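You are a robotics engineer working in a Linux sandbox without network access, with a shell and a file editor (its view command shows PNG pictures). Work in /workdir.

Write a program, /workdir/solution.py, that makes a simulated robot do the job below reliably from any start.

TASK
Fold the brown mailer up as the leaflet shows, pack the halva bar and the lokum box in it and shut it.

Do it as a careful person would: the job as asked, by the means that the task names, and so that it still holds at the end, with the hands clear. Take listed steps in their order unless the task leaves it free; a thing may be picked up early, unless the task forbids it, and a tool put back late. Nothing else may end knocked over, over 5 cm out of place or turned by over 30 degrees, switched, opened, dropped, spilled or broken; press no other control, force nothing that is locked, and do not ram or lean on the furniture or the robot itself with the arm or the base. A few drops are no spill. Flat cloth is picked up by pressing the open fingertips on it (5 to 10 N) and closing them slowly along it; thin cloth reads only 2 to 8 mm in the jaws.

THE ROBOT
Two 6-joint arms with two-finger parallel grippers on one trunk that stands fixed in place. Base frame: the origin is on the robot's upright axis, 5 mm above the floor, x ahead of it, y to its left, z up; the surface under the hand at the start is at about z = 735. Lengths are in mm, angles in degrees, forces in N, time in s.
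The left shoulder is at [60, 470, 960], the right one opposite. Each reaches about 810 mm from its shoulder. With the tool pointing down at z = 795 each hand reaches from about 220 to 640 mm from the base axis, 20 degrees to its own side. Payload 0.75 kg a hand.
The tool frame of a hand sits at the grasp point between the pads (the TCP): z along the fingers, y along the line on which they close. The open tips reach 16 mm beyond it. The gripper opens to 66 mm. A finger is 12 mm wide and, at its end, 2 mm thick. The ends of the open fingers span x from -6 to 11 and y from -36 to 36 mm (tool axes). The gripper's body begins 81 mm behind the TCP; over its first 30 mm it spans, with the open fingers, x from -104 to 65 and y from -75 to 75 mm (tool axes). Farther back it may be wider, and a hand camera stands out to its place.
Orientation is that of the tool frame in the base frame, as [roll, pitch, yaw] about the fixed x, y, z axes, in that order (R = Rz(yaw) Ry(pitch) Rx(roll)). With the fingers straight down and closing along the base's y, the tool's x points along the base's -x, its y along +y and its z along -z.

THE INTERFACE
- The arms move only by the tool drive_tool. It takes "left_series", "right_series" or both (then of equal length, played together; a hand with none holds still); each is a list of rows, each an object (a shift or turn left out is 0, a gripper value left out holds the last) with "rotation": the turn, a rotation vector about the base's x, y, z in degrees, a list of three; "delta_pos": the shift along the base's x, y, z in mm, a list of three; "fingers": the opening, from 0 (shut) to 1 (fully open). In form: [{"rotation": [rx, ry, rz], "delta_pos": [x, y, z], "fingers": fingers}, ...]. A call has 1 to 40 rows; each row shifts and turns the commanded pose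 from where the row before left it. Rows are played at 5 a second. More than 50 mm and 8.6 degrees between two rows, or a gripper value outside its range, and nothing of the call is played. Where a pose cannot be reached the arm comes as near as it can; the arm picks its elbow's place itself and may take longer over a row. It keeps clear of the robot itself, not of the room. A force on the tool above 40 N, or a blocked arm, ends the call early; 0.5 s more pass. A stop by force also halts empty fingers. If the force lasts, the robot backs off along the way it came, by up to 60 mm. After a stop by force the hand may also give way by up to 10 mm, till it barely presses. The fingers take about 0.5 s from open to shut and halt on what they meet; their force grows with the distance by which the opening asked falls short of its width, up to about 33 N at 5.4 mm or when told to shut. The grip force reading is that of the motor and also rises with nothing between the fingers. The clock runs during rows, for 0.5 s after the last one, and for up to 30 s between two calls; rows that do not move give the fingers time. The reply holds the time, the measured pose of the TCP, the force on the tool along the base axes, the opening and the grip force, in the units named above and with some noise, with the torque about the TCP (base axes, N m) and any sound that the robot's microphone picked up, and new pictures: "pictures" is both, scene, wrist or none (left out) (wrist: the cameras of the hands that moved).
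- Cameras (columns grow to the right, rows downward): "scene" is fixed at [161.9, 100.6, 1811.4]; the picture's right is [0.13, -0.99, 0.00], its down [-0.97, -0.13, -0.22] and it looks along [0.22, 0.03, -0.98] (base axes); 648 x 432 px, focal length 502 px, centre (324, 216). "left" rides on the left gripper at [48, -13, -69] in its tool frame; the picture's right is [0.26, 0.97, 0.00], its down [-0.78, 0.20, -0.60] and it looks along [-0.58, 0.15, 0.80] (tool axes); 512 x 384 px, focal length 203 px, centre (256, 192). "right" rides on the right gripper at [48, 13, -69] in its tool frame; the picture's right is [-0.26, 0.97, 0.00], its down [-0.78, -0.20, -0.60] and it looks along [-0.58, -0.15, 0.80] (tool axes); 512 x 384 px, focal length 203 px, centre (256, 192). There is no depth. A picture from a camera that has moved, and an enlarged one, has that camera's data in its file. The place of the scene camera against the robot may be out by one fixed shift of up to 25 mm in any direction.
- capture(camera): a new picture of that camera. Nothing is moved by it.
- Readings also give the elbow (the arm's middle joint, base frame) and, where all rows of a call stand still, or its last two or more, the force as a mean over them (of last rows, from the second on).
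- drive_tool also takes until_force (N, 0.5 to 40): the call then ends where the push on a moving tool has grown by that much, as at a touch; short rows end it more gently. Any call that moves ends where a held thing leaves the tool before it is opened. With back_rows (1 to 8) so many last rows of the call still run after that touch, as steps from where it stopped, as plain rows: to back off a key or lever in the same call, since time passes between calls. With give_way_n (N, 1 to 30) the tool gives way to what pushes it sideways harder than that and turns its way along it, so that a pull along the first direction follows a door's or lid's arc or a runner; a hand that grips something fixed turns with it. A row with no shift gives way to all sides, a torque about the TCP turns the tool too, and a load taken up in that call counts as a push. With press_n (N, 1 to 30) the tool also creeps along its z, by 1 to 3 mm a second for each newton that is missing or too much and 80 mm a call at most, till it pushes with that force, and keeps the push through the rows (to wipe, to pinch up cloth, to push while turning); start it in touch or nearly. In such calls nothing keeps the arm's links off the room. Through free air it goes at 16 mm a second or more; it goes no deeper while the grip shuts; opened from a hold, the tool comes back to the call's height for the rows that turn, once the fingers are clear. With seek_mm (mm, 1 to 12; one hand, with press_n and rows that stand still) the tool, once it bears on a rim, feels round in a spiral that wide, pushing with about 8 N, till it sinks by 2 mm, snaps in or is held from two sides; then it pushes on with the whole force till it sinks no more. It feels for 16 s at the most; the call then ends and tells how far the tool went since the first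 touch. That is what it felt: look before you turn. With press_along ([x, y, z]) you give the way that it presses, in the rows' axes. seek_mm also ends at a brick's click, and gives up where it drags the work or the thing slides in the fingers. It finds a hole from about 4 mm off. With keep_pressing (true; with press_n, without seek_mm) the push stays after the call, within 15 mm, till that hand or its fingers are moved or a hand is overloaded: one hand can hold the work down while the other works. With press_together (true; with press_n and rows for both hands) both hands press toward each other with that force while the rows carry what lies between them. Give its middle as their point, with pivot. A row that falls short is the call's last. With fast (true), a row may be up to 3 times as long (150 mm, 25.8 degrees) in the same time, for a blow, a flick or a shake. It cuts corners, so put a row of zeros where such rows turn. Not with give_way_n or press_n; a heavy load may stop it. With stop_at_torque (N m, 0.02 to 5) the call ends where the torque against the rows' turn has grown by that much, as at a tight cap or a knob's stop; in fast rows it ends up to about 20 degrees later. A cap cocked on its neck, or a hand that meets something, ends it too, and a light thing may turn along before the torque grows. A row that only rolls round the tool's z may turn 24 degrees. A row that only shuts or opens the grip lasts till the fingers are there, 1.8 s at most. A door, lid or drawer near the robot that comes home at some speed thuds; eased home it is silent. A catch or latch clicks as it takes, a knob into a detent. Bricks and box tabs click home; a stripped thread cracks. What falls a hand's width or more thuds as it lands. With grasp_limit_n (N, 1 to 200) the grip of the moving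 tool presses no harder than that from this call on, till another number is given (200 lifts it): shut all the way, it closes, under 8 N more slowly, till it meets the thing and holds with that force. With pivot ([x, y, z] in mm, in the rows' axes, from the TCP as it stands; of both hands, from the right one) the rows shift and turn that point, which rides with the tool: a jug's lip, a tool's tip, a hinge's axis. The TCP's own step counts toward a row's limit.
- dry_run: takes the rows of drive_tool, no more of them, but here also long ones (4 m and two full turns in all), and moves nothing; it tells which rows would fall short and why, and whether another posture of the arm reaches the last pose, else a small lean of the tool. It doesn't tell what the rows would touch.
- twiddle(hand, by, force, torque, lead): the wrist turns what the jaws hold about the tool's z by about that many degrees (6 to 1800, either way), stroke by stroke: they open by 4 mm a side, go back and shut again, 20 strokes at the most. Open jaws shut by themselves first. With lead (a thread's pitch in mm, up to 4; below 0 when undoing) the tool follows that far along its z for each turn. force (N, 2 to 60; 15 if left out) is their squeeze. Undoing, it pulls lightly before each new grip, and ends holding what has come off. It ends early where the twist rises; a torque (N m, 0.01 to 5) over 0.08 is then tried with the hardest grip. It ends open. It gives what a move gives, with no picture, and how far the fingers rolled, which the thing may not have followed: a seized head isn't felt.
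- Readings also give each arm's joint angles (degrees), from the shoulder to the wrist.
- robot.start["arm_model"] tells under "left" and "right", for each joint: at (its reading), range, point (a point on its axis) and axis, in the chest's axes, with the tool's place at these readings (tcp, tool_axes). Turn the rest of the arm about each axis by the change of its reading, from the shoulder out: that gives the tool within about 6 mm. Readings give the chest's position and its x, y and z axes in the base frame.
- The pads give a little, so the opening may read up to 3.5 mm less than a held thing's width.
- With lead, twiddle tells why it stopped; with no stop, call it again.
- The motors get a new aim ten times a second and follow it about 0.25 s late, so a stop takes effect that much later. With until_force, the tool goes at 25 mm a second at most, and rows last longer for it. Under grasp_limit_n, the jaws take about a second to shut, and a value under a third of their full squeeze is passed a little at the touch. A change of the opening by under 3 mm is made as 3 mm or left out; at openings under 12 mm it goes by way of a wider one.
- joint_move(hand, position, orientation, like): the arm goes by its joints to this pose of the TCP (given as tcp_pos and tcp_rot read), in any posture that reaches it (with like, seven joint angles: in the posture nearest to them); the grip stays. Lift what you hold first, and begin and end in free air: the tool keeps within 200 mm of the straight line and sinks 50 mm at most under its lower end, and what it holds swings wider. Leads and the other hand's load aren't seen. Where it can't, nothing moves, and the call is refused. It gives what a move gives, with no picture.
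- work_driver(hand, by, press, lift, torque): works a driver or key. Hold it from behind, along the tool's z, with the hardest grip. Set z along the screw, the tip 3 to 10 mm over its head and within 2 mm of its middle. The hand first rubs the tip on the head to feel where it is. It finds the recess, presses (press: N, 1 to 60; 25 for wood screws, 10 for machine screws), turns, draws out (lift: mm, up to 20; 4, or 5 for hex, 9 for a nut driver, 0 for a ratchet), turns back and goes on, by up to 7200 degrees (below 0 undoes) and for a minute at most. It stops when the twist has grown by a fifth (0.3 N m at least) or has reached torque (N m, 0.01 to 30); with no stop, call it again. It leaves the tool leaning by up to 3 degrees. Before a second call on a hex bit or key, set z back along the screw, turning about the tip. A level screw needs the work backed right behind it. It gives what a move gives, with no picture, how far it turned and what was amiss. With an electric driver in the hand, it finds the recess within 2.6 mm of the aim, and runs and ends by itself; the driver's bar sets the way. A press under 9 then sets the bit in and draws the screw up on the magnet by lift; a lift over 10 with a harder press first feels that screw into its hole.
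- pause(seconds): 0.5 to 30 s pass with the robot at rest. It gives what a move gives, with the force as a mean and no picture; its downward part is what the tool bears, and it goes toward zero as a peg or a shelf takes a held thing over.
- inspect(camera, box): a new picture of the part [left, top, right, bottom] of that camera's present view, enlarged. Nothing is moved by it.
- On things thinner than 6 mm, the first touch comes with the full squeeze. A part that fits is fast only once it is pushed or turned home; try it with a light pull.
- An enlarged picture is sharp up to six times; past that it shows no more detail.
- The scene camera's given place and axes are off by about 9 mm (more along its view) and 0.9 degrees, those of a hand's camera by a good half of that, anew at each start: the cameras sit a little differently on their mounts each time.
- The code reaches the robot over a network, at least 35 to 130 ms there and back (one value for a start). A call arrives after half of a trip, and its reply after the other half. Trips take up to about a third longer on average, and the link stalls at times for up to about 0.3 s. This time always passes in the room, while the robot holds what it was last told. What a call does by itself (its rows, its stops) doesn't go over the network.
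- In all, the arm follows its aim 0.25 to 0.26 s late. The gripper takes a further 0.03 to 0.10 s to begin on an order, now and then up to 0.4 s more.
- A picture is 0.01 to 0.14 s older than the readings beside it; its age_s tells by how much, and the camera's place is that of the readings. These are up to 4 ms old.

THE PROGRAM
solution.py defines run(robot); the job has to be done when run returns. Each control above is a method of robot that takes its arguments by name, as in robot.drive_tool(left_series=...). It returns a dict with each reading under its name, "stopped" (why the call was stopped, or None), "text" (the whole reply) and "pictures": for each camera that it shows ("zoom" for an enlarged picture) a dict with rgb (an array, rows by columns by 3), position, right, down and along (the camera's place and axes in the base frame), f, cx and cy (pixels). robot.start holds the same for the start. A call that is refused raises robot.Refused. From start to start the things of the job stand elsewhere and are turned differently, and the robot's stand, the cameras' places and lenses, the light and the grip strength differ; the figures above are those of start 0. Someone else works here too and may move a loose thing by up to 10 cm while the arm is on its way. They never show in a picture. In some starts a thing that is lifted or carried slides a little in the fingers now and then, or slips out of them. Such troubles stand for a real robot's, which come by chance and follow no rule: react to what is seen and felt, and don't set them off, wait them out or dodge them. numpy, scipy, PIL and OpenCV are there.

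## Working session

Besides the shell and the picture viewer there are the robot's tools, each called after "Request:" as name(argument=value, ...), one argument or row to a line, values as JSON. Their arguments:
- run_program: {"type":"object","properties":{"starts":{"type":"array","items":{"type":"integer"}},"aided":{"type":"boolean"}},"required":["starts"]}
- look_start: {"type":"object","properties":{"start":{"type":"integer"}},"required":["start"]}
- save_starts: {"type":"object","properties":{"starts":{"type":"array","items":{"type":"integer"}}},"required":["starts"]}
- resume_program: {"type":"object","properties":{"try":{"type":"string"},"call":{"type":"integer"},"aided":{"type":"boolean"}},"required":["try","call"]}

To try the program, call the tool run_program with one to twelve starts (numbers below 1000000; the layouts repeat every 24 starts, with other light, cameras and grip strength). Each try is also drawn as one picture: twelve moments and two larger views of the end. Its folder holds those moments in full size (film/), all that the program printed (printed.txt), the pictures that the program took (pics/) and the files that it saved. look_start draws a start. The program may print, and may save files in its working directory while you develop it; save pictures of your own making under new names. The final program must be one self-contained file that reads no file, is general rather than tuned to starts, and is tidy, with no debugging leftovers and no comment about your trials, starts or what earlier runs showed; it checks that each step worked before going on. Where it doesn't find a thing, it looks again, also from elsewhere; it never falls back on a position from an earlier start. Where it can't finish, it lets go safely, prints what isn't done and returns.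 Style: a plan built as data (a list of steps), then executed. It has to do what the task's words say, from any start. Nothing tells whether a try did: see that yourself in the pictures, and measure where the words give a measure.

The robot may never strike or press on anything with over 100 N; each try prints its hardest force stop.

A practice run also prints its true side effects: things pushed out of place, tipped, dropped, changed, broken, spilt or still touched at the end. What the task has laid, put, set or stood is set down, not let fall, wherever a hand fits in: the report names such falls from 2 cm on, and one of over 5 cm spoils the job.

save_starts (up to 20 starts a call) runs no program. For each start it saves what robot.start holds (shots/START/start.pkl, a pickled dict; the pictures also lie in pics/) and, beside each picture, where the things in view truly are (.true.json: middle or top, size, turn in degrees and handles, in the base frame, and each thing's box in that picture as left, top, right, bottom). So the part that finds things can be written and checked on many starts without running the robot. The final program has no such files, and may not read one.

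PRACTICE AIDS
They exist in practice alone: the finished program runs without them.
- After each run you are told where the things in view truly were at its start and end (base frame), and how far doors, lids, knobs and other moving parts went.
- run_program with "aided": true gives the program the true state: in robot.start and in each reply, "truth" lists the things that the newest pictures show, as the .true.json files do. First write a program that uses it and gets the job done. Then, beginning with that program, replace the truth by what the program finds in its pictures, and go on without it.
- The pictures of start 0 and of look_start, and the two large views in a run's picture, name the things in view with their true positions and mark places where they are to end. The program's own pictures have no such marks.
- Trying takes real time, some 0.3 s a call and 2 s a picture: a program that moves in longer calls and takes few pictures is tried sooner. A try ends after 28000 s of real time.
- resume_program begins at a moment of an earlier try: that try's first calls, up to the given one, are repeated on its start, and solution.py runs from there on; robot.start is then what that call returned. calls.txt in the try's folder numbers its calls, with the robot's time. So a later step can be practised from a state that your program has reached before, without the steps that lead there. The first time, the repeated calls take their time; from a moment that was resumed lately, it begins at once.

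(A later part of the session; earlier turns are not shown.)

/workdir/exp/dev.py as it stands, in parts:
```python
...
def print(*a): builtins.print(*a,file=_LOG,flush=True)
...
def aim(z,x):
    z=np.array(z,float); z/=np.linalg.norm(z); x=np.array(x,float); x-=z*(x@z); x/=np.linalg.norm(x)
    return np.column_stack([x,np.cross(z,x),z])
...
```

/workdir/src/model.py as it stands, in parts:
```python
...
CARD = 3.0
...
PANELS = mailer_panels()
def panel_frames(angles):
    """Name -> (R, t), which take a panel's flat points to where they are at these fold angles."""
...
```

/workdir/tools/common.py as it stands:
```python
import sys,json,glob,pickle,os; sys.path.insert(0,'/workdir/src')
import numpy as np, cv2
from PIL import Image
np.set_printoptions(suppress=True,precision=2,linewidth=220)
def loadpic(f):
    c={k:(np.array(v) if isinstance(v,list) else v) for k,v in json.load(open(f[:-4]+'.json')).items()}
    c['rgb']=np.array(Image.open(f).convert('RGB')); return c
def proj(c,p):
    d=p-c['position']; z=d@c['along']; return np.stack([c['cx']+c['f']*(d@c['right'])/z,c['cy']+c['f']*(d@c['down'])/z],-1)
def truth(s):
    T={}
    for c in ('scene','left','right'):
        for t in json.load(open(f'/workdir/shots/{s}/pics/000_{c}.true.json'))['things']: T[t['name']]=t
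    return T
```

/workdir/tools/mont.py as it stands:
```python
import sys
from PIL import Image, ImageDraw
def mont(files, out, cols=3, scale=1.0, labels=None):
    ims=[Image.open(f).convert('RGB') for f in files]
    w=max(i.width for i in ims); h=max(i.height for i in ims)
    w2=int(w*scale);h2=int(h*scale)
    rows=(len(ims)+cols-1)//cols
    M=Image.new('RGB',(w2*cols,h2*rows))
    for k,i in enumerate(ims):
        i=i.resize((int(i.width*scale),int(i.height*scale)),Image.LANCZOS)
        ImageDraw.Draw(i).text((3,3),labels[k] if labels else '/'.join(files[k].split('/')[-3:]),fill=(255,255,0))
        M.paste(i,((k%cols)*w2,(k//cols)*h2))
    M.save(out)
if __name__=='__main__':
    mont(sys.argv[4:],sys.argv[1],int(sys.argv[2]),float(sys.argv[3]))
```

```bash
cd /workdir && cp src/kin.py exp/kin_old.py && cat > src/kin.py <<'EOF'
"""Fold the brown mailer as the leaflet shows, pack the halva bar and the lokum box in it and shut it."""

import cv2
import numpy as np
from scipy.ndimage import map_coordinates
from scipy.optimize import least_squares
from scipy.spatial.transform import Rotation

# ---------------------------------------------------------------- geometry and kinematics

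SIDE = {'left': -1.0, 'right': 1.0}
OTHER = {'left': 'right', 'right': 'left'}
UP = np.array([0.0, 0.0, 1.0])
UPPER_ARM, FOREARM, HAND = np.array([60.0, 0.0, 300.0]), 300.0, 200.0
TIP = np.array([3.0, 0.0, 16.0])
OPEN = 66.0


def ry(a):
    c, s = np.cos(a), np.sin(a)
    return np.array([[c, 0, s], [0, 1, 0], [-s, 0, c]])


def rz(a):
    c, s = np.cos(a), np.sin(a)
    return np.array([[c, -s, 0], [s, c, 0], [0, 0, 1]])


def turn(vector):
    return cv2.Rodrigues(np.asarray(vector, float))[0]


def heading(degrees):
    return np.array([np.cos(np.radians(degrees)), np.sin(np.radians(degrees)), 0.0])


def azimuth(vector):
    return np.degrees(np.arctan2(vector[1], vector[0]))


def wrap(degrees, about=0.0, period=360.0):
    return (degrees - about + period / 2) % period - period / 2 + about


def shoulder(side):
    return np.array([60.0, -470.0 * SIDE[side], 960.0])


def forward(side, q):
    """TCP and tool axes at the six joint angles q (radians)."""
    s = SIDE[side]
    upper = rz(s * q[0]) @ ry(q[1])
    fore = upper @ ry(q[2])
    R = fore @ rz(s * q[3]) @ ry(q[4]) @ rz(s * q[5])
    return shoulder(side) + upper @ UPPER_ARM + fore[:, 2] * FOREARM + R[:, 2] * HAND, R


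def inverse(side, tcp, R, like):
    """Joint angles for a tool pose, in the wrist posture nearest to `like`."""
    s, upper, crook = SIDE[side], np.linalg.norm(UPPER_ARM), np.arctan2(UPPER_ARM[0], UPPER_ARM[2])
    w = tcp - R[:, 2] * HAND - shoulder(side)
    swing = np.arctan2(w[1], w[0])
    bend = np.arccos(np.clip((w @ w - upper ** 2 - FOREARM ** 2) / (2 * upper * FOREARM), -1, 1))
    lean = (np.arctan2(np.hypot(w[0], w[1]), w[2])
            - np.arctan2(FOREARM * np.sin(bend), upper + FOREARM * np.cos(bend)))
    M = (rz(swing) @ ry(lean + bend)).T @ R
    a, b, c = np.arctan2(M[1, 2], M[0, 2]), np.arccos(np.clip(M[2, 2], -1, 1)), np.arctan2(M[2, 1], -M[2, 0])
    q = np.array([s * swing, lean - crook, bend + crook, s * a, b, s * c])
    flipped = np.r_[q[:3], q[3] - np.pi * np.sign(q[3]), -b, q[5] - np.pi * np.sign(q[5])]
    return min(q, flipped, key=lambda angles: np.abs(angles - like).sum())
EOF
cat >> src/model.py <<'EOF'


class Mailer:
    """Where the mailer lies (x, y, z of its floor's middle, azimuth of its x axis) and how far it is folded."""

    def __init__(self, place, angles=None):
        self.place = np.array(place, float)
        self.angles = dict(angles or {})

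    def __getitem__(self, name):
        return self.angles.get(name, 0.0)

    def to_base(self, points):
        return np.asarray(points, float) @ rz(np.radians(self.place[3])).T + self.place[:3]

    def from_base(self, points):
        return (np.asarray(points, float) - self.place[:3]) @ rz(np.radians(self.place[3]))

    def frames(self):
        """Rotations and shifts of all panels, from lying flat to the base frame."""
        R, t = map(np.array, zip(*panel_frames(self.angles).values()))
        return rz(np.radians(self.place[3])) @ R, self.to_base(t)

    def pose(self, point, lean=0.0, toward=0.0, camera=-90.0, gap=0.0, finger=0.0):
        """A hand pose that is given in the mailer's frame."""
        return hand_pose(self.to_base(point), lean, toward + self.place[3], camera + self.place[3], gap, finger)
EOF
cat > src/arms.py <<'EOF'


# ---------------------------------------------------------------- the arms

class Trouble(Exception):
    """A step did not go as planned."""


def hand_pose(point, lean=0.0, toward=0.0, camera=180.0, gap=0.0, finger=0.0):
    """A fingertip at `point`, the hand leaning from upright toward an azimuth, its camera on another.

    `finger` picks the tip that is meant: +1 or -1 along the tool's y, 0 for the middle between the two.
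    """
    return np.r_[point, lean * heading(toward)[:2], camera, gap, finger]


def shifted(pose, by, gap=None):
    pose = pose + np.r_[by, np.zeros(5)]
    if gap is not None:
        pose[6] = gap
    return pose


def leaning(lean):
    return turn(np.radians([-lean[1], lean[0], 0.0]))


def tool_frame(pose):
    R = leaning(pose[3:5]) @ rz(np.radians(pose[5])) @ np.diag([1.0, -1.0, -1.0])
    return pose[:3] - R @ (TIP + [0, pose[7] * pose[6] / 2, 0]), R


def within_roll(side, pose):
    """The same pose with its camera azimuth counted inside the wrist's range."""
    pose = pose.copy()
    pose[5] = wrap(pose[5], azimuth(pose[:3] - shoulder(side)) + 180)
    return pose


def between(starts, paths, step):
    """Evenly spaced poses along the hands' paths, which pass their corners together."""
    poses = {side: [starts[side]] for side in paths}
    for k in range(max(map(len, paths.values()))):
        goals = {side: within_roll(side, path[min(k, len(path) - 1)]) for side, path in paths.items()}
        moves = {side: goals[side] - poses[side][-1] for side in paths}
        count = int(np.ceil(max(max(np.linalg.norm(d[:3]) / step, (np.linalg.norm(d[3:6]) + 1e-6) / 7.5,
                                    abs(d[6]) / 23) for d in moves.values())))
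        for side in paths:
            poses[side] += list(np.linspace(poses[side][-1], goals[side], count + 1)[1:])
    return poses


class Arms:
    """Moves the hands to true poses; the joints' zero errors are allowed for once they are known."""

    def __init__(self, robot):
        self.robot = robot
        self.reading = robot.start
        self.zero = {side: np.zeros(6) for side in SIDE}
        self.aim = {side: self.where(side) for side in SIDE}

    def joints(self, side, reading=None):
        return np.radians(np.delete((reading or self.reading)[side + '_joint angles'], 2))

    def read(self, side, reading=None):
        reading = reading or self.reading
        return (np.array(reading[side + '_tcp_pos']),
                Rotation.from_euler('xyz', reading[side + '_tcp_rot'], degrees=True).as_matrix())

    def tool(self, side, reading=None):
        """The true TCP and tool axes."""
        q, (tcp, R) = self.joints(side, reading), self.read(side, reading)
        (p0, R0), (p1, R1) = forward(side, q), forward(side, q + self.zero[side])
        return tcp + p1 - p0, R1 @ R0.T @ R

    def where(self, side, finger=0.0):
        tcp, R = self.tool(side)
        gap = self.reading[side + '_width']
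        lean = np.degrees(np.arccos(np.clip(-R[2, 2], -1, 1))) * heading(azimuth(-R[:, 2]))[:2]
        tip = tcp + R @ (TIP + [0, finger * gap / 2, 0])
        return within_roll(side, np.r_[tip, lean, azimuth(leaning(lean).T @ R[:, 0]), gap, finger])

    def tip(self, side):
        return self.where(side, self.aim[side][7])[:3]

    def force(self, side):
        return np.array(self.reading[side + '_ft_force'])

    def rows(self, side, poses):
        q, frames = self.joints(side), []
        for pose in poses:
            q = inverse(side, *tool_frame(pose), like=q)
            frames.append(forward(side, q - self.zero[side]))
        return [{'delta_pos': (p1 - p0).tolist(),
                 'rotation': np.degrees(Rotation.from_matrix(R1 @ R0.T).as_rotvec()).tolist(),
                 'fingers': float(np.clip(pose[6] / OPEN, 0, 1))}
                for (p0, R0), (p1, R1), pose in zip(frames, frames[1:], poses[1:])]

    def move(self, paths, step=35.0, onward=False, **options):
        """Lead the hands through their poses, from where they are or, `onward`, from their last aims."""
        paths = {side: np.atleast_2d(path) for side, path in paths.items()}
        starts = {}
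        for side, path in paths.items():
            starts[side] = self.aim[side].copy() if onward else self.where(side, path[0][7])
            starts[side][6] = self.aim[side][6]
        poses = between(starts, paths, step)
        rows = {side: self.rows(side, poses[side]) for side in paths}
        for side in paths:
            self.aim[side] = poses[side][-1]
        for first in range(0, len(rows[side]), 40):
            self.reading = self.robot.drive_tool(
                **{side + '_series': rows[side][first:first + 40] for side in paths}, **options)
            if self.reading['stopped']:
                raise Trouble(f'the {" and ".join(paths)} arm stopped: {self.reading["stopped"]}')

    def settle(self, paths, within=1.5, **options):
        """Move, then take out what the soft joints have left over."""
        self.move(paths, **options)
        for _ in range(3):
            off = {side: self.aim[side] for side in paths
                   if np.linalg.norm(self.tip(side) - self.aim[side][:3]) > within}
            if not off:
                break
            self.move(off)

    def press(self, sides, force, rows=6, along=-UP, keep=False):
        """Creep on from the last aims till the fingertips bear with this force."""
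        self.move({side: [self.aim[side]] * rows for side in sides}, onward=True,
                  press_n=force, press_along=list(along), **({'keep_pressing': True} if keep else {}))
EOF
cat > src/see.py <<'EOF'


# ---------------------------------------------------------------- pictures
# Colours are (log red/green, log green/blue), counted from the colour of the table.

CARD_COLOUR = np.array([0.16, 0.24])
SWEETS = {'halva bar': ((110, 45, 18), (-0.31, 0.49)), 'lokum box': ((100, 48, 19), (0.45, -0.16))}


class View:
    """A picture with its camera: `axes` holds the picture's right, down and along as columns."""

    def __init__(self, name, picture, reading):
        self.name, self.reading = name, reading
        self.rgb = np.asarray(picture['rgb'])
        self.focal, self.centre = picture['f'], np.array([picture['cx'], picture['cy']]) - 0.5
        self.position = np.array(picture['position'], float)
        self.axes = np.column_stack([picture['right'], picture['down'], picture['along']])
        self.size = np.array(self.rgb.shape[1::-1])
        log = np.log(cv2.GaussianBlur(self.rgb.astype(np.float32), (0, 0), 0.7) + 2)
        self.colour, self.light = log[..., :2] - log[..., 1:], np.exp(log[..., 1])

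    def balance(self, white):
        self.colour = self.colour - white[:2].astype(np.float32)
        self.light = self.light / np.float32(white[2])

    def project(self, points):
        d = (points - self.position) @ self.axes
        return self.focal * d[..., :2] / np.maximum(d[..., 2:], 1.0) + self.centre

    def onto(self, pixels, height):
        """The points at this height that lie behind these pixels."""
        rays = np.c_[(pixels - self.centre) / self.focal, np.ones(len(pixels))] @ self.axes.T
        return self.position + rays * (height - self.position[2]) / rays[:, 2:]

    def shows(self, pixels, margin=2):
        return ((pixels >= margin) & (pixels < self.size - 1 - margin)).all(-1)

    def brown(self):
        """About 1 on card and 0 on the table."""
        return np.clip((self.colour / CARD_COLOUR).min(-1), -0.2, 1.1).astype(np.float32)


def sample(image, pixels):
    return map_coordinates(image, [pixels[..., 1], pixels[..., 0]], order=1)


def table_white(views, height):
    """Colour and brightness of the table, which is the brightest large thing in front of the robot."""
    grid = np.stack(np.meshgrid(np.arange(240, 570, 5), np.arange(-480, 480, 5), [height]), -1).reshape(-1, 3)
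    seen = []
    for view in views:
        pixels = view.project(grid)
        columns, rows = pixels[view.shows(pixels)].astype(int).T
        seen.append(np.c_[view.colour[rows, columns], view.light[rows, columns]])
    seen = np.concatenate(seen)
    seen = seen[seen[:, 2] < 245]
    return np.median(seen[seen[:, 2] >= np.percentile(seen[:, 2], 75)], axis=0)


def find_steps(image, pixels, normals, reach, usable=None):
    """Along each normal, the place where the image falls most within `reach` pixels, and that fall."""
    along = np.arange(-reach - 4, reach + 4.1, 0.5)
    line = pixels[:, None] + along[None, :, None] * normals[:, None]
    kernel = np.linspace(4, -4, 17) * np.exp(-np.linspace(4, -4, 17) ** 2 / 6)
    fall = np.lib.stride_tricks.sliding_window_view(sample(image, line), 17, 1) @ kernel / kernel[:8].sum()
    if usable is not None:
        fine = sample(usable, line) > 0.9
        fall *= fine[:, :-16] & fine[:, 14:-2] & fine[:, 16:]
    k, best = np.arange(len(pixels)), fall[:, 1:-1].argmax(1) + 1
    before, top, after = fall[k, best - 1], fall[k, best], fall[k, best + 1]
    shift = along[best + 8] + 0.25 * np.clip((after - before) / np.maximum(2 * top - before - after, 1e-6), -1, 1)
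    return pixels + shift[:, None] * normals, top * (top >= np.maximum(before, after))


def picture_normals(view, points, tangents, outward):
    """Pixels of edge points, and the edges' unit normals in the picture on the side of `outward`."""
    pixels = view.project(points)
    normals = (view.project(points + 0.1 * tangents) - pixels)[:, ::-1] * [1, -1]
    normals /= np.linalg.norm(normals, axis=1, keepdims=True) + 1e-9
    return pixels, normals * np.sign(((view.project(points + 0.1 * outward) - pixels) * normals).sum(1))[:, None]


def blank_outline():
    """Points on the outline of the flat blank, with their outward normals."""
    outlines = [np.array(panel[3], np.float32) for panel in PANELS.values()]
    found = []
    for outline in outlines:
        for a, b in zip(outline, np.roll(outline, -1, 0)):
            length = np.linalg.norm(b - a)
            normal, count = np.array([b[1] - a[1], a[0] - b[0]]) / length, max(1, int(length / 4))
            for point in a + (b - a) * (np.arange(count)[:, None] + 0.5) / count:
                if all(cv2.pointPolygonTest(other, (point + d * normal).tolist(), False) < 0
                       for other in outlines for d in (1, 6)):
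                    found.append([*point, 0, *normal, 0])
    found = np.array(found)
    tabs = (np.abs(found[:, 0]) > 223) & (np.abs(np.abs(found[:, 1]) - 31) < 13)
    return found[~tabs, :3], found[~tabs, 3:]


def finger_outline():
    """Points, tangents and outward directions on the outline that the open fingers show to their camera."""
    found = []
    for s in (-1, 1):
        for corner, tangent, outward, lengths in (
                ((8.48, s * 34.52, 15.64), (0.21, s * 0.42, -1), (1, 0, 0), np.arange(3, 36, 3)),
                ((-1.46, s * 33, 15.64), (-0.33, s * 0.09, -1), (-1, 0, 0), np.arange(3, 36, 3)),
                ((3.5, s * 33, 15.64), (1, 0, 0), (0, 0, 1), (-2.5, -1, 0, 1, 2.5))):
            found += [np.r_[np.add(corner, np.multiply(tangent, d)), tangent, outward] for d in lengths]
    return np.hsplit(np.array(found), 3)


BLANK, FINGERS = blank_outline(), finger_outline()


def find_blank(view, height):
    """The flat blank's rough place in a picture from above, and the share of its shape that matches."""
    cell, low = 4.0, np.array([-160.0, -660.0])
    grid = np.stack(np.meshgrid(low[0] + cell * np.arange(270), low[1] + cell * np.arange(330), [height],
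                                indexing='ij'), -1)[:, :, 0]
    evidence = sample(np.clip(2 * view.brown() - 1, -1, 1) * (view.light > 0.33), view.project(grid))
    best = (-np.inf, None)
    for yaw in range(-180, 180, 3):
        shape = np.zeros((161, 161), np.uint8)
        for *_, outline in PANELS.values():
            corners = np.array(outline) @ rz(np.radians(yaw))[:2, :2].T / cell + 80
            cv2.fillPoly(shape, [np.round(corners[:, ::-1] * 16).astype(np.int32)], 1, shift=4)
        shape = 2 * shape.astype(np.float32) - cv2.dilate(shape, np.ones((11, 11), np.uint8))
        _, score, _, at = cv2.minMaxLoc(cv2.matchTemplate(evidence, shape / np.abs(shape).sum(), cv2.TM_CCORR))
        if score > best[0]:
            best = score, Mailer([*(low + cell * (np.array(at[::-1]) + 80)), height, yaw])
    return best[::-1]


def blank_edges(view, mailer, reach):
    """Points of the flat blank's outline, where the picture shows them, and the outline's normals there."""
    points, outward = BLANK
    R = rz(np.radians(mailer.place[3]))
    facing = ((mailer.from_base(view.position) - points) * outward).sum(1) > 0
    points = points + np.where(facing, -CARD / 2, CARD / 2)[:, None] * UP
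    pixels, normals = picture_normals(view, mailer.to_base(points), np.cross(UP, outward) @ R.T, outward @ R.T)
    found, fall = find_steps(view.brown(), pixels, normals, reach, (view.light > 0.28).astype(np.float32))
    return points[fall > 0.45], found[fall > 0.45], normals[fall > 0.45]


def find_sweet(view, name, table):
    """(x, y, azimuth of the long side) of a sweet that lies at this height, or None if it isn't seen whole."""
    size, colour = map(np.array, SWEETS[name])
    share = view.colour @ colour / (colour @ colour)
    stray = np.abs(view.colour @ [colour[1], -colour[0]]) / (colour @ colour)
    mask = ((share > 0.45) & (stray < 0.55 * share) & (view.light > 0.13)).astype(np.uint8)
    mask = cv2.morphologyEx(mask, cv2.MORPH_CLOSE, np.ones((5, 5), np.uint8))
    corners = np.array([(x, y, z) for x in (-0.5, 0.5) for y in (-0.5, 0.5) for z in (0, 1)]) * size
    for contour in sorted(cv2.findContours(mask, cv2.RETR_EXTERNAL, cv2.CHAIN_APPROX_NONE)[0],
                          key=cv2.contourArea, reverse=True)[:6]:
        if cv2.contourArea(contour) < 60:
            break
        hull = cv2.convexHull(contour)[:, 0].astype(float)
        (x, y), (a, b), yaw = cv2.minAreaRect(view.onto(hull, table + size[2])[:, :2].astype(np.float32))
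        if not (150 < x < 750 and abs(y) < 750 and 0.5 < a * b / size[0] / size[1] < 2.5):
            continue
        ways = np.array([heading(angle)[:2] for angle in range(0, 360, 10)]).T
        scale = (np.array([x, y, table]) - view.position) @ view.axes[:, 2] / view.focal

        def misfit(place):
            drawn = view.project(corners @ rz(np.radians(place[2])).T + [place[0], place[1], table])
            return ((drawn @ ways).max(0) - (hull @ ways).max(0) - 0.5) * scale

        fit = least_squares(misfit, [x, y, yaw + (90 if b > a else 0)], loss='soft_l1')
        if np.sqrt(np.mean(fit.fun ** 2)) < 2.5 + scale:
            return fit.x
    return None


class Eyes:
    """Takes pictures and knows, once calibrated, where the cameras truly are."""

    def __init__(self, robot, arms):
        self.robot, self.arms = robot, arms
        scene = View('scene', robot.capture(camera='scene')['pictures']['scene'], None)
        self.scene, self.given = scene, (scene.position, scene.axes)
        self.error = {name: np.zeros(6) for name in ('scene', *SIDE)}
        self.white = {}

    def mount(self, side):
        """A hand camera's place and axes in the tool frame."""
        s, error = SIDE[side], self.error[side]
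        axes = Rotation.from_euler('xyz', [-36.7, 0, 90 + 14.8 * s], degrees=True).as_matrix()
        return np.array([48, 12.6 * s, -68.5]) + error[:3], turn(np.radians(error[3:])) @ axes

    def locate(self, view):
        if view.name == 'scene':
            error = self.error['scene']
            view.position, view.axes = self.given[0] + error[:3], turn(np.radians(error[3:])) @ self.given[1]
        else:
            (tcp, R), (position, axes) = self.arms.tool(view.name, view.reading), self.mount(view.name)
            view.position, view.axes = tcp + R @ position, R @ axes
        return view

    def take(self, name, about=None, radius=300.0):
        """A new picture; for the scene camera, `about` a point enlarges the part around it."""
        if about is None:
            picture = self.robot.capture(camera=name)['pictures'][name]
        else:
            whole = self.locate(self.scene)
            half = min(whole.focal * radius / np.linalg.norm(about - whole.position) / whole.size[1], 0.5) * whole.size
            middle = np.clip(whole.project(about), half, whole.size - half)
            box = np.r_[middle - half, middle + half].astype(int).tolist()
            picture = self.robot.inspect(camera=name, box=box)['pictures']['zoom']
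        view = self.locate(View(name, picture, self.arms.reading))
        if name in self.white:
            view.balance(self.white[name])
        return view

    def find_fingers(self, side, views):
        """Place a hand camera against its own open fingers, which stay dark in all its pictures."""
        dark = -np.log(np.percentile([view.light for view in views], 75, axis=0))
        view = views[0]

        def drawn(error):
            self.error[side] = error
            view.position, view.axes = self.mount(side)
            return picture_normals(view, *FINGERS)

        def contrast(error):
            pixels, normals = drawn(error)
            return np.sum((sample(dark, pixels - 6 * normals) - sample(dark, pixels + 6 * normals))
                          * view.shows(pixels, 7))

        span = np.arange(-15, 16, 3.0)
        error = max((np.array([x, y, z, 0, 0, 0]) for x in span for y in span for z in span), key=contrast)
        for reach in (8, 4, 3):
            pixels, normals = drawn(error)
            found, fall = find_steps(-np.exp(-dark), pixels, normals, reach)
            use = (fall > 0.15) & view.shows(pixels, reach + 4)
            error = least_squares(lambda e: np.r_[((drawn(e)[0] - found) * normals).sum(1)[use], e[3:] / 0.5],
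                                  error, loss='soft_l1').x
        drawn(error)
        return FINGERS[0][use], found[use], normals[use]

    def calibrate(self, views, mailer):
        """Fit the joints' zeros, the cameras' places and the flat blank's place to pictures of the blank."""
        fingers = {side: self.find_fingers(side, [view for view in views if view.name == side]) for side in SIDE}
        lens = next(view for view in views if view.name != 'scene')
        edges = [self.match_blank(self.locate(view), mailer) for view in views]
        spread = np.r_[[2, 0.6, 0.6, 4, 2, 3] * 2, [8, 8, 8, 0.4, 0.4, 0.4] * 2, [15, 15, 15, 0.8, 0.8, 0.8]]

        def misfit(x):
            self.arms.zero = dict(zip(SIDE, np.radians(x[:12]).reshape(2, 6)))
            self.error = dict(zip((*SIDE, 'scene'), x[12:30].reshape(3, 6)))
            mailer.place = x[30:]
            parts = [x[:30] / spread]
            for side, (points, found, normals) in fingers.items():
                lens.position, lens.axes = self.mount(side)
                parts.append(((lens.project(points) - found) * normals).sum(1) * 2)
            for view, (points, found, normals) in zip(views, edges):
                parts.append(((self.locate(view).project(mailer.to_base(points)) - found) * normals).sum(1) / 3)
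            return parts

        x = np.r_[np.degrees(np.r_[self.arms.zero['left'], self.arms.zero['right']]),
                  self.error['left'], self.error['right'], self.error['scene'], mailer.place]
        for reach, softness in ((10, 3.0), (5, 1.0), (4, 1.0)):
            x = least_squares(lambda x: np.concatenate(misfit(x)), x, loss='cauchy', f_scale=softness,
                              x_scale=np.r_[spread, 10, 10, 10, 1], max_nfev=25).x
            left = [3 * np.median(np.abs(part)) if len(part) > 30 else np.inf for part in misfit(x)[3:]]
            edges = [blank_edges(self.locate(view), mailer, reach) for view in views]
        return np.array(left)

    @staticmethod
    def match_blank(view, mailer):
        """The blank's edges in a picture whose camera is only roughly known."""
        position, axes, x = view.position, view.axes, np.zeros(6)
        for reach in (40, 30, 20, 12, 6):
            points, found, normals = blank_edges(view, mailer, reach)

            def misfit(x):
                view.position, view.axes = position + 30 * x[:3], turn(0.1 * x[3:]) @ axes
                return np.r_[((view.project(mailer.to_base(points)) - found) * normals).sum(1), x * reach / 2]

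            x = least_squares(misfit, x, loss='cauchy', f_scale=reach / 5, max_nfev=15).x
            misfit(x)
        return blank_edges(view, mailer, 4)
EOF
python3 - <<'EOF'
import sys; sys.path.insert(0,'/workdir/tools')
from common import *
for m in('kin','model','arms','see'): exec(open(f'/workdir/src/{m}.py').read())
import time
np.set_printoptions(precision=0)
for s in range(24):
    r=pickle.load(open(f'/workdir/shots/{s}/start.pkl','rb')); T=truth(s)
    v=View('scene',r['pictures']['scene'],r); v.balance(table_white([v],737)); t=time.time(); m,sc=find_blank(v,737)
    o=[]
    for n in SWEETS:
        x=find_sweet(v,n,735); o.append(None if x is None or n not in T else np.r_[x[:2]-T[n]['centre'][:2],wrap(x[2]-T[n]['yaw'],0,180)])
    print(s,round(sc,2),m.place-np.r_[T['brown mailer']['centre'],T['brown mailer']['yaw']],*o,np.array(r['left_tcp_pos']),np.array(r['right_tcp_pos']),np.array([r['left_tcp_rot'][2],r['right_tcp_rot'][2]]))
EOF
```

```text
0 0.75 [-7.  3.  0.  1.] None None [ 354.  223. 1063.] [ 347.  -55. 1012.] [ 180. -180.]
1 0.65 [-10.   7.  -2.  -1.] None [-11.   1.   0.] [352.  18. 980.] [ 341. -240.  982.] [ 180. -180.]
2 0.78 [  5. -19. -14.   0.] [ 8. -7.  1.] [ -2. -28.  -3.] [ 340.   94. 1020.] [ 360. -210. 1003.] [ 180. -180.]
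3 0.73 [14.  1. -8.  0.] [17.  2. -1.] None [ 368.  198. 1019.] [ 280.  -68. 1058.] [ 180. -179.]
4 0.72 [19.  8. -3.  0.] [18. 14.  1.] None [453. 266. 981.] [ 333. -113.  973.] [ 180. -180.]
5 0.79 [-11. -11.   1.   0.] [-7. -7.  0.] [-10. -17.   1.] [347.  63. 998.] [ 400. -268. 1037.] [ 180. -180.]
6 0.57 [ 7. -3.  2. -1.] None None [ 333.  117. 1034.] [ 334. -113. 1006.] [ 180. -180.]
7 0.82 [ 5. 11.  5.  0.] None None [ 349.  231. 1060.] [ 393. -135.  964.] [ 180. -180.]
8 0.64 [  4.  15. -13.   0.] [ 1. 19.  2.] [9. 7. 2.] [ 414.  247. 1003.] [ 283.  -56. 1056.] [ 180. -180.]
9 0.69 [12. -1.  2.  1.] [7. 2. 0.] [11. -3. -1.] [343.  79. 962.] [ 434. -290.  962.] [ 180. -180.]
10 0.81 [ 24. -10. -10.   2.] [17. -6. -0.] [ 23. -10.  -1.] [ 347.  234. 1025.] [ 377. -643.  962.] [180. 180.]
11 0.77 [10.  8. -2. -1.] [ 5. 16.  0.] [ 9. -0.  1.] [ 288.   16. 1064.] [ 334. -335.  977.] [ 180. -180.]
12 0.74 [ 35. -15. -11.   0.] None None [352.  19. 973.] [ 383. -306.  985.] [ 180. -180.]
13 0.68 [-13.  12.   1.  -2.] None [-14.   5.  -0.] [285. -34. 935.] [ 272. -366. 1022.] [180. 180.]
14 0.78 [ 7. -1. -8.  1.] None [ 8. -7.  1.] [353.  10. 992.] [ 415. -413. 1005.] [ 180. -180.]
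15 0.65 [ 18.  -8. -12.   1.] [25.  3. -4.] [ 22. -25.   2.] [ 282.   66. 1045.] [ 396. -221. 1015.] [ 180. -180.]
16 0.69 [-1. 22. -1.  0.] None None [ 265.  119. 1065.] [ 338. -100.  969.] [ 180. -180.]
17 0.76 [ 5. -4. -3.  0.] None [ 12. -26.  -1.] [378. 176. 974.] [ 306. -177. 1060.] [ 180. -180.]
18 0.56 [-4.  5. -1.  0.] None [-8.  3.  1.] [ 338.  104. 1006.] [ 372. -189. 1004.] [ 180. -180.]
19 0.7 [-6.  7. -2.  1.] [-8. 18.  0.] None [ 370.  193. 1016.] [ 400. -112.  962.] [ 180. -180.]
20 0.8 [-21.  14.  -1.   1.] None None [ 268.  110. 1060.] [ 331. -124. 1038.] [ 180. -180.]
21 0.66 [  7.  -6. -11.   0.] None None [ 381.  282. 1044.] [ 281.  -65. 1066.] [ 180. -180.]
22 0.75 [-10. -29.  -6.  -2.] None [-15. -45.  -2.] [ 352.   20. 1014.] [ 405. -302. 1019.] [ 180. -180.]
23 0.69 [ 29. -15. -14.   1.] [20. -2.  1.] None [287. -22. 951.] [ 308. -318. 1032.] [ 180. -180.]
```

```bash
cd /workdir && cat > src/job.py <<'EOF'


# ---------------------------------------------------------------- the job

ROUGH_TABLE = 737.0
TABLE, TOP = -CARD / 2, CARD / 2


def own(side, point, lean=0.0, toward=0.0, camera=180.0, gap=0.0):
    """A pose written for the right hand, mirrored for the left one."""
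    s = SIDE[side]
    return hand_pose(np.multiply(point, [1, s, 1]), lean, s * toward, s * camera, gap)


class Job:
    def __init__(self, robot):
        self.robot = robot
        self.arms = Arms(robot)
        self.eyes = Eyes(robot, self.arms)
        self.mailer = None

    def rest(self, *sides):
        self.arms.move({side: own(side, (330, -300, 900), 10, -90, 240, OPEN) for side in sides or SIDE}, step=45)

    def calibrate(self):
        """Look at the flat blank from several sides to learn where the hands and the cameras truly are."""
        arms, eyes = self.arms, self.eyes
        self.rest()
        views = [eyes.take('scene', np.array([360, 0, ROUGH_TABLE]), 300)]
        for side in SIDE:
            for post in (((330, -150, 880), 0, 0, 250), ((290, -60, 840), 40, -80, 180),
                         ((300, -20, 860), 0, 0, 160), ((360, -60, 860), 25, 170, 215),
                         ((420, -120, 870), 0, 0, 330), ((380, -130, 840), 25, -45, 290)):
                arms.move({side: [own(side, *post, OPEN)] * 3}, step=45)
                views.append(eyes.take(side))
            self.rest(side)
        for name in ('scene', *SIDE):
            same = [view for view in views if view.name == name]
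            eyes.white[name] = table_white(same, ROUGH_TABLE)
            for view in same:
                view.balance(eyes.white[name])
        self.mailer, match = find_blank(views[0], ROUGH_TABLE)
        misfit = eyes.calibrate(views, self.mailer)
        print(match, misfit * 10, self.mailer.place)

    def look(self):
        view = self.eyes.take('scene', np.array([350, 0, self.mailer.place[2]]), 290)
        self.mailer, match = find_blank(view, self.mailer.place[2])
        for reach in (8, 4):
            points, found, normals = blank_edges(view, self.mailer, reach)

            def misfit(x):
                self.mailer.place[[0, 1, 3]] = x
                return ((view.project(self.mailer.to_base(points)) - found) * normals).sum(1)
            misfit(least_squares(misfit, self.mailer.place[[0, 1, 3]], loss='cauchy').x)

    def slide_blank(self, x, y, yaw):
        """Slide and turn the flat blank under one fingertip of each hand."""
        arms, hub = self.arms, np.array([0, 25, TOP])
        for _ in range(5):
            self.look()
            goal = Mailer([x, y, self.mailer.place[2], yaw])
            start, end = self.mailer.to_base(hub), goal.to_base(hub)
            left_to_turn = wrap(yaw - self.mailer.place[3])
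            if abs(left_to_turn) < 7 and np.linalg.norm(end - start) < 15:
                return
            angle = left_to_turn / np.ceil(abs(left_to_turn) / 85)
            paths = {}
            for side, s in SIDE.items():
                paths[side] = [hand_pose(start + min(1, 2 * k) * (end - start) + 105 * heading(-90 * s + (k - 0.5) * angle),
                                         12, -100 * s) for k in np.linspace(0, 1, 9)]
            arms.settle({side: [shifted(path[0], 50 * UP), shifted(path[0], 8 * UP)] for side, path in paths.items()}, within=3)
            arms.press(SIDE, 7)
            arms.move({side: [shifted(pose, 8 * UP) for pose in path[1:]] for side, path in paths.items()}, step=10, onward=True,
                      press_n=7, press_along=list(-UP))
            arms.move({side: shifted(arms.where(side), 50 * UP) for side in SIDE})
            self.rest()
        raise Trouble('the blank does not slide into place')
EOF
cat > src/plan.py <<'EOF'


PLAN = [
    ('find the mailer', Job.calibrate),
    ('turn the blank', Job.slide_blank, 325, 50, -180),
]


def run(robot):
    job = Job(robot)
    for name, step, *arguments in PLAN:
        step(job, *arguments)
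EOF
cat > exp/hooks.py <<'EOF'

import pickle,builtins,traceback,time,base64,zlib
_LOG=open('out.txt','w'); _MV=open('moves.txt','w')
def print(*a):
    builtins.print(*a,file=_LOG,flush=True); builtins.print(*a,file=_MV,flush=True)
np.set_printoptions(suppress=True,precision=1,linewidth=200)
A=lambda *v: np.array(v,float)
def short(n): return ''.join(w[0].upper() if w in SIDE else w[0] if (w in('front','back') and 'ear' in n) else w[:2].capitalize() if ' ' in n else w for w in n.split())
def true_name(n):
    n=n.replace('brown mailer ','')
    for a,b in ((' wall top',' top'),(' wall',''),('lid wing','wing'),('tuck flap','flap')): n=n.replace(a,b)
    return n
class Proxy:
    def __init__(s,robot,n=0):
        s._r=robot; s.n=n; s.start=robot.start; s.Refused=robot.Refused; s.angles={}; s.place=None; s.tilt=0; s.things={}; s.pics=[]; s.note(robot.start)
    def note(s,r):
        for t in r.get('truth',[]) if r.get('pictures') else []:
            s.things[t['name']]=t
            if 'now' in t: s.angles[true_name(t['name'])]=t['now']
            if t['name']=='brown mailer': s.place=np.r_[t['centre'],t['yaw']]; s.tilt=t['tilt']
    def __getattr__(s,name):
        f=getattr(s._r,name)
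        def call(**kw):
            s.n+=1; r=f(**kw); s.note(r)
            if name=='drive_tool':
                ex=[l[:230] for l in r['text'].split('\n') if not l.startswith(('time_s','left_','right_','chest','stops so far','left joints','right joints'))]
                if ex: builtins.print('   !',s.n,ex,file=_MV,flush=True)
                ex=[l for l in ex if not any(k in l for k in('pressed','keeps pressing','pushes with'))]
                if ex: builtins.print('   !',s.n,ex,file=_LOG,flush=True)
            return r
        return call
    def tell(s,tag=''):
        if s.place is not None: print(s.n,'  TRUE',tag,s.place,f'tilt{s.tilt}' if s.tilt else '',' '.join(f'{short(k)}={s.angles[k]:.0f}' for k in PANELS if abs(s.angles.get(k,0))>.4))
_move=Arms.move
def move(s,paths,*a,**kw):
    try: _move(s,paths,*a,**kw)
    finally: builtins.print(s.robot.n,'P' if 'press_n' in kw else ' ',*[f"{h[0]} {JOB.mailer.from_base(s.tip(h)) if JOB.mailer else s.tip(h)} e{(s.tip(h)-s.aim[h][:3])@_R()} F{s.force(h)@_R()} w{s.reading[h+'_width']}" for h in paths],file=_MV,flush=True)
def _R(): return rz(np.radians(JOB.mailer.place[3])) if JOB.mailer else np.eye(3)
Arms.move=move
def snap(tag='',cam='scene',at=(0,0,30),radius=200):
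    v=JOB.eyes.take(cam,JOB.mailer.to_base(at),radius) if cam=='scene' else JOB.eyes.take(cam)
    JOB.robot.tell(tag)
def use_truth():
    JOB.mailer.place[[0,1,3]]=JOB.robot.place[[0,1,3]]+JOB.off[[0,1,3]]; JOB.mailer.angles=dict(JOB.robot.angles)
def state(job):
    return dict(zero=job.arms.zero,aim=job.arms.aim,error=job.eyes.error,white=job.eyes.white,mailer=job.mailer and (job.mailer.place,job.mailer.angles),
        extra={k:v for k,v in vars(job).items() if k not in('robot','arms','eyes','mailer')},n=job.robot.n,angles=job.robot.angles)
def run(robot):
    global JOB
    st=pickle.loads(zlib.decompress(base64.b64decode(STATE))) if STATE else None
    robot=Proxy(robot,st['n'] if st else 0); JOB=job=Job(robot); states={}
    if st:
        job.arms.zero=st['zero']; job.arms.aim=st['aim']; job.eyes.error=st['error']; job.eyes.white=st['white']; job.mailer=Mailer(*st['mailer']); vars(job).update(st['extra'])
        robot.angles={**st['angles'],**robot.angles}
    for k,(name,step,*args) in list(enumerate(PLAN))[FIRST:LAST]:
        print(f'== {k} {name} (call {robot.n}, {job.arms.reading.get("time_s")} s)')
        try: step(job,*args)
        except Exception as e:
            print('FAILED',repr(e) if isinstance(e,Trouble) else traceback.format_exc()[-900:])
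            if job.mailer: snap('fail')
            break
        states[k+1]=pickle.dumps(state(job)); pickle.dump(states,open('states.pkl','wb'))
    print('end',robot.n,job.arms.reading.get('time_s'))
EOF
cat > tools/build.py <<'EOF'
"""build.py [first[:last]] [run folder to resume from] [extra file] ; 'final' builds the plain program"""
import sys,pickle,base64,zlib,glob,os
a=sys.argv[1:]
src=''.join(open(f'/workdir/src/{m}.py').read() for m in('kin','model','arms','see','track','job','plan') if os.path.exists(f'/workdir/src/{m}.py'))
if a[:1]!=['final']:
    rng=(a[0] if a else '0').split(':'); first=int(rng[0]); last=int(rng[1]) if len(rng)>1 else None
    st=''
    src+=open('/workdir/exp/hooks.py').read()
    for x in a[1:]:
        if x.endswith('.py'): src+=open(x).read()
        else:
            d=glob.glob(f'/workdir/runs/{x}*')[0]; b=pickle.load(open(d+'/states.pkl','rb'))[first]; st=base64.b64encode(zlib.compress(b)).decode(); print('resume',os.path.basename(d),'call',pickle.loads(b)['n'])
    src+=f'\nFIRST,LAST,STATE={first},{last},{st!r}\n'
compile(src,'solution.py','exec'); open('/workdir/solution.py','w').write(src)
EOF
cat > tools/last.sh <<'EOF'
#!/bin/bash
# last.sh [cols] [scale] [n] : print + montage of the last run's pictures
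N=$(ls /workdir/runs | tail -1 | cut -d_ -f1)
for R in /workdir/runs/${N}_*; do echo $R; cat $R/out.txt; done
python3 /workdir/tools/mont.py /workdir/view/a.png ${1:-4} ${2:-0.6} $(for R in /workdir/runs/${N}_*; do ls $R/pics/*.png | grep -v /000_ | sort -V | tail -${3:-12}; done)
EOF
cat > exp/x.py <<'EOF'
def scoop(job):
    arms,m=job.arms,job.mailer; job.robot.tell(); print(m.place)
    hold=m.pose((0,30,TOP+8),20,90,0)
    arms.settle({'right':[shifted(hold,60*UP),hold]}); arms.press(['right'],15,keep=True)
    for lean,force in ((58,8),(58,18)):
        P=lambda y,z:m.pose((40,y,z),lean,-90,0,OPEN,1)
        arms.settle({'left':[P(-140,50),P(-140,6)]}); arms.press(['left'],force,rows=8); snap('down','left')
        arms.move({'left':P(-105,6)},step=3,onward=True,press_n=force,press_along=[0,0,-1]); snap('in','left')
        arms.move({'left':shifted(arms.where('left',1),8*UP)}); snap('up','left')
        arms.move({'left':P(-145,12)})
PLAN.append(('scoop',scoop))
EOF
python3 tools/build.py 0 exp/x.py
```

```text
(no output)
```

Request:
run_program(
  starts=[16],
  aided=true,
)

```text
start 16: the program ran to its end; ended at 110 s after 70 calls; force stops 0; side effects: none; picture: runs/014_start16/film.png
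truly, at the start (base frame, mm): brown mailer middle [293.0, -2.0, 738.0], turned -90.0 degrees; halva bar middle [266.0, 358.0, 745.0], turned -101.0 degrees; brown mailer inside top [297.0, -2.0, 739.0], turned -90.0 degrees; lokum box middle [466.0, -291.0, 746.0], turned -17.0 degrees; brown mailer right back ear middle [382.0, -123.0, 738.0], turned to 0.0 degrees (shut 90.0, open 0.0); brown mailer right outer wall middle [293.0, -131.0, 738.0], turned to -0.0 degrees (shut 90.0, open 0.0); brown mailer right wall top middle [294.0, -165.0, 738.0], turned to 0.0 degrees (shut 90.0, open 0.0); brown mailer right inner wall middle [294.0, -199.0, 738.0], turned to 0.0 degrees (shut 90.0, open 0.0); brown mailer back wall middle [382.0, -2.0, 738.0], turned to -0.0 degrees (shut 90.0, open 0.0); brown mailer right front ear middle [205.0, -124.0, 738.0], turned to -0.0 degrees (shut 90.0, open 0.0); brown mailer right lid wing middle [472.0, -111.0, 738.0], turned to 0.0 degrees (shut 90.0, open 0.0); brown mailer lid middle [470.0, -2.0, 738.0], turned to -0.0 degrees (shut 90.0, open 0.0); brown mailer front wall middle [204.0, -3.0, 738.0], turned to 0.0 degrees (shut 90.0, open 0.0); brown mailer left back ear middle [380.0, 119.0, 738.0], turned to 0.0 degrees (shut 90.0, open 0.0); brown mailer left outer wall middle [292.0, 127.0, 738.0], turned to -0.0 degrees (shut 90.0, open 0.0); brown mailer left wall top middle [292.0, 160.0, 738.0], turned to 0.0 degrees (shut 90.0, open 0.0)
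truly, at the end (base frame, mm): brown mailer middle [319.0, 50.0, 738.0], turned -170.0 degrees; halva bar middle [266.0, 358.0, 745.0], turned -101.0 degrees; brown mailer inside top [320.0, 46.0, 739.0], turned -170.0 degrees; lokum box middle [466.0, -291.0, 746.0], turned -17.0 degrees; brown mailer tuck flap middle [366.0, -207.0, 738.0], turned to 0.0 degrees (shut 90.0, open 0.0); brown mailer left front ear middle [422.0, 159.0, 738.0], turned to 0.0 degrees (shut 90.0, open 0.0); brown mailer front wall middle [303.0, 138.0, 738.0], turned to 0.0 degrees (shut 90.0, open 0.0); brown mailer lid middle [351.0, -124.0, 738.0], turned to 0.0 degrees (shut 90.0, open 0.0); brown mailer right lid wing middle [243.0, -145.0, 738.0], turned to 0.1 degrees (shut 90.0, open 0.0); brown mailer left lid wing middle [459.0, -105.0, 738.0], turned to 0.1 degrees (shut 90.0, open 0.0); brown mailer left outer wall middle [446.0, 74.0, 738.0], turned to -0.0 degrees (shut 90.0, open 0.0); brown mailer right front ear middle [184.0, 115.0, 738.0], turned to 0.0 degrees (shut 90.0, open 0.0); brown mailer left wall top middle [479.0, 80.0, 738.0], turned to 0.0 degrees (shut 90.0, open 0.0); brown mailer back wall middle [335.0, -38.0, 738.0], turned to -0.0 degrees (shut 90.0, open 0.0); brown mailer left inner wall middle [512.0, 86.0, 738.0], turned to 0.0 degrees (shut 90.0, open 0.0); brown mailer right back ear middle [216.0, -58.0, 738.0], turned to 0.1 degrees (shut 90.0, open 0.0)
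truly, parts that move: brown mailer right back ear turns from 90 (shut) to 0 (open) degrees: 0 at the start, 0 to 0.1 on the way, 0.1 at the end; brown mailer right outer wall turns from 90 (shut) to 0 (open) degrees: -0 at the start, -0 to -0 on the way, 0 at the end; brown mailer right wall top turns from 90 (shut) to 0 (open) degrees: 0 at the start, 0 to 0 on the way, 0 at the end; brown mailer right inner wall turns from 90 (shut) to 0 (open) degrees: 0 at the start, 0 to 0 on the way, -0 at the end; brown mailer back wall turns from 90 (shut) to 0 (open) degrees: -0 at the start, -0 to -0 on the way, -0 at the end; brown mailer right front ear turns from 90 (shut) to 0 (open) degrees: -0 at the start, -0 to -0 on the way, 0 at the end; brown mailer right lid wing turns from 90 (shut) to 0 (open) degrees: 0 at the start, 0 to 0.1 on the way, 0.1 at the end; brown mailer lid turns from 90 (shut) to 0 (open) degrees: -0 at the start, -0 to -0 on the way, 0 at the end
```

```bash
cd /workdir && tools/last.sh 4 0.6 10; tail -42 $(ls -d runs/* | tail -1)/moves.txt | cut -c1-250
```

```text
/workdir/runs/014_start16
== 0 find the mailer (call 1, 0.0 s)
0.8636578321456909 [4.1 5.7 2.8 3.8 1.8 5.  5.2 3.4 3.6 2.7 3.2 3.  5.3] [289.6  -2.9 740.  -89.6]
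== 1 turn the blank (call 29, 42.5 s)
FAILED Trouble('the blank does not slide into place')
70   TRUE fail [ 319.   50.  738. -170.]  
end 70 109.6
27   r [ 380.9 -129.6  834.6] e[ 0.9  0.4 -5.4] F[ 8.2  5.1 -1.8] w66.0
29   r [ 332.2 -297.   905.8] e[2.2 3.  5.8] F[ 6.5  3.8 -1.1] w66.0
0.8636578321456909 [4.1 5.7 2.8 3.8 1.8 5.  5.2 3.4 3.6 2.7 3.2 3.  5.3] [289.6  -2.9 740.  -89.6]
== 1 turn the blank (call 29, 42.5 s)
31   l [-108.1  -15.8    8.7] e[-10.9  -1.1  -0.8] F[-5.5 -2.4  3.2] w0.0 r [102.7  64.1  14.3] e[ 5.5 -0.6  4.8] F[-0.1  0.   4.2] w0.0
32   l [-97.4 -15.1   7.9] e[-0.2 -0.4 -1.6] F[-6.5 -3.2  3.3] w0.0 r [99.1 59.8  5.6] e[ 1.9 -4.9 -3.9] F[ 5.3 -5.7  3.5] w0.0
33   r [96.1 64.9  8.8] e[-1.1  0.2 -0.7] F[ 5.7 -6.   3. ] w0.0
34 P l [-96.4 -14.8   1. ] e[ 0.8 -0.1 -8.5] F[-12.4  -6.3  14.3] w0.0 r [96.2 67.1  1.4] e[-1.1  2.4 -8.1] F[ 8.7 -7.6 13.3] w0.0
35 P l [-120.3   71.6    2. ] e[ 4.  -5.3 -7.5] F[-8.4 -8.8  9.4] w0.0 r [71.3 23.9  1.4] e[ 2.3 29.  -8.1] F[ 2.2  7.3 12.4] w0.0
36   l [-122.8   69.5   38.4] e[ -2.5  -2.1 -13.6] F[ 1.9  2.1 -4.6] w0.0 r [70.9 -0.8 31.1] e[ -0.5 -24.7 -20.3] F[-2.   2.4 -4.5] w0.0
37   l [-294.4   50.4  170.5] e[ 8.2  7.7 10.6] F[ 4.   6.4 -0.3] w66.0 r [287.3  36.2 170.8] e[-10.1  -2.5  10.8] F[-4.   5.  -1.4] w66.0
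39   l [-59.3 -71.7  10.4] e[-7.3 -5.5  0.9] F[-1.4 -2.   1.9] w0.0 r [ 58.3 123.3   9. ] e[ 6.3  7.1 -0.5] F[ 5.1 -0.4  2.7] w0.0
40   l [-51.5 -68.1   8.1] e[ 0.5 -1.9 -1.4] F[-2.6 -5.8  3.4] w0.0 r [ 53.2 118.2   8.4] e[ 1.2  2.  -1.1] F[ 6.  -1.5  2.8] w0.0
41 P l [-51.4 -66.9   0.8] e[ 0.6 -0.6 -8.7] F[ -6.4 -10.2  15.9] w0.0 r [ 52.7 118.6   1.7] e[ 0.7  2.4 -7.8] F[14.6 -2.7 13.1] w0.0
42 P l [-102.7   12.     1.9] e[ 7.  -3.8 -7.6] F[ -2.8 -10.5   8.4] w0.0 r [88.1 41.3  1.7] e[-12.2  22.1  -7.8] F[-4.   6.1  8.5] w0.0
43   l [-105.1    8.2   35.9] e[ -2.4  -3.8 -16. ] F[-0.2 -2.2 -4.8] w0.0 r [99.8 20.8 32.4] e[ 11.7 -20.5 -19.3] F[-5.   1.6 -4.2] w0.0
44   l [-239.9 -108.3  172.4] e[ 3.9 10.  12.4] F[ 1.5  7.9 -0.5] w66.0 r [268.8 182.4 167.2] e[-3.6 -5.   7.2] F[-1.5 -1.2 -4.6] w65.5
46   l [-27.4 -79.9  15. ] e[-4.8 -2.4  5.5] F[-1.   2.2  3.3] w0.0 r [ 24.6 135.3  10.5] e[2.  7.8 1. ] F[6.  4.7 2.7] w0.0
47   l [-22.9 -80.8   8. ] e[-0.3 -3.3 -1.5] F[ 0.2 -2.7  3.7] w0.0 r [ 23.5 125.6   8.6] e[ 0.9 -1.9 -0.9] F[6.3 4.  2.5] w0.0
48   l [-21.4 -79.2   7.5] e[ 1.2 -1.7 -2. ] F[ 0.2 -4.5  2.2] w0.0
49 P l [-21.6 -79.    1. ] e[ 1.  -1.4 -8.5] F[  0.9 -11.   12.9] w0.0 r [ 22.8 124.8   1.4] e[ 0.2 -2.8 -8.1] F[12.8  7.1 15.3] w0.0
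50 P l [-54.9 -53.1   1.9] e[13.6 -0.  -7.6] F[  6.3 -10.3  10.1] w0.0 r [ 31.9 124.8   1.4] e[-26.9  10.9  -8.1] F[-8.8  4.1 11.5] w0.0
51   l [-61.5 -56.8  37.5] e[ -6.6  -3.7 -14.5] F[-0.2 -1.7 -4.6] w0.0 r [ 58.2 109.9  28.8] e[ 26.3 -14.8 -22.7] F[-4.6 -1.9 -4.8] w0.0
52   l [-128.3 -205.4  168.9] e[-3.2 11.6  8.9] F[-4.4  6.4 -0.9] w66.0 r [123.5 322.7 166.8] e[-3.8 -4.7  6.8] F[-2.  -0.4 -3.9] w66.0
54   l [-16.1 -86.   17.2] e[-1.4 -7.1  7.7] F[-0.6  1.5  2.4] w0.0 r [ 13.8 136.5  14. ] e[-0.9  7.6  4.5] F[1.8 2.1 3.5] w0.0
55   l [-12.8 -83.5   5.9] e[ 1.9 -4.6 -3.6] F[ 2.5 -5.9  3.3] w0.0 r [ 15.8 126.9   9.9] e[ 1.1 -2.1  0.4] F[1.7 0.5 3.8] w0.0
56   l [-12.5 -77.5   7.7] e[ 2.2  1.4 -1.8] F[ 4.2 -6.   2.7] w0.0
57   l [-12.5 -77.4   7.7] e[ 2.2  1.5 -1.8] F[ 1.6 -1.8 -0.4] w0.0
58 P l [-14.7 -75.1   0.9] e[-0.   3.9 -8.6] F[ 4.4 -9.1 16.1] w0.0 r [ 15.1 127.1   1.4] e[ 0.4 -1.9 -8.1] F[ 6.3  5.4 14.6] w0.0
59 P l [-36.7 -63.9   1.4] e[11.9  4.5 -8.1] F[  9.8 -10.9  12.9] w0.0 r [ 15.9 128.2   1.5] e[-21.4   5.   -8. ] F[-9.   0.5  9.9] w0.0
60   l [-47.  -70.9  35.4] e[-10.3  -7.  -16.1] F[ 0.7 -1.9 -4.8] w0.0 r [ 40.2 124.9  28.6] e[ 24.3  -3.3 -22.9] F[-1.8  0.1 -3.9] w0.0
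61   l [ -91.2 -224.4  175.3] e[-4.5 11.  15.3] F[-4.7  7.1 -0.4] w66.0 r [ 78.2 332.6 170.7] e[-1.5 -8.4 10.7] F[-6.7 -1.4 -1.5] w65.8
63   l [ -8.3 -88.7   9.8] e[ 3.4 -9.4  0.3] F[ 3.  -5.4  2.9] w0.0 r [ 12.  135.7  11.7] e[0.3 6.3 2.2] F[3.5 2.8 3.3] w0.0
64   l [ -8.9 -79.6   8.3] e[ 2.8 -0.3 -1.2] F[ 3.4 -6.3  3.7] w0.0 r [ 11.3 130.6   7.8] e[-0.4  1.2 -1.7] F[3.9 4.9 2.9] w0.0
65   l [-11.8 -78.3   8.5] e[-0.1  1.  -1. ] F[ 5.  -6.1  2.4] w0.0
66 P l [-12.3 -78.2   1.1] e[-0.7  1.2 -8.4] F[  6.  -10.9  15.4] w0.0 r [ 10.9 130.2   1.5] e[-0.8  0.9 -8. ] F[ 7.8  7.9 14.4] w0.0
67 P l [-34.3 -68.6   1.7] e[ 7.7  4.8 -7.8] F[ 7.7 -9.7 10.9] w0.0 r [  9.7 129.3   1.6] e[-17.1   4.3  -7.9] F[-6.9  2.   9.6] w0.0
68   l [-41.6 -76.   37.2] e[ -7.3  -7.4 -14.4] F[ 0.8 -2.4 -4.5] w0.0 r [ 29.  124.5  34.2] e[ 19.3  -4.8 -17.4] F[-4.8 -3.2 -4.9] w0.0
69   l [ -78.8 -226.2  170.7] e[-5.6 15.1 10.7] F[-5.4  6.4 -0.6] w66.0 r [ 54.4 335.4 168.3] e[-4.8 -8.4  8.3] F[-5.  -2.1 -1.8] w66.0
FAILED Trouble('the blank does not slide into place')
70   TRUE fail [ 319.   50.  738. -170.]  
end 70 109.6
```

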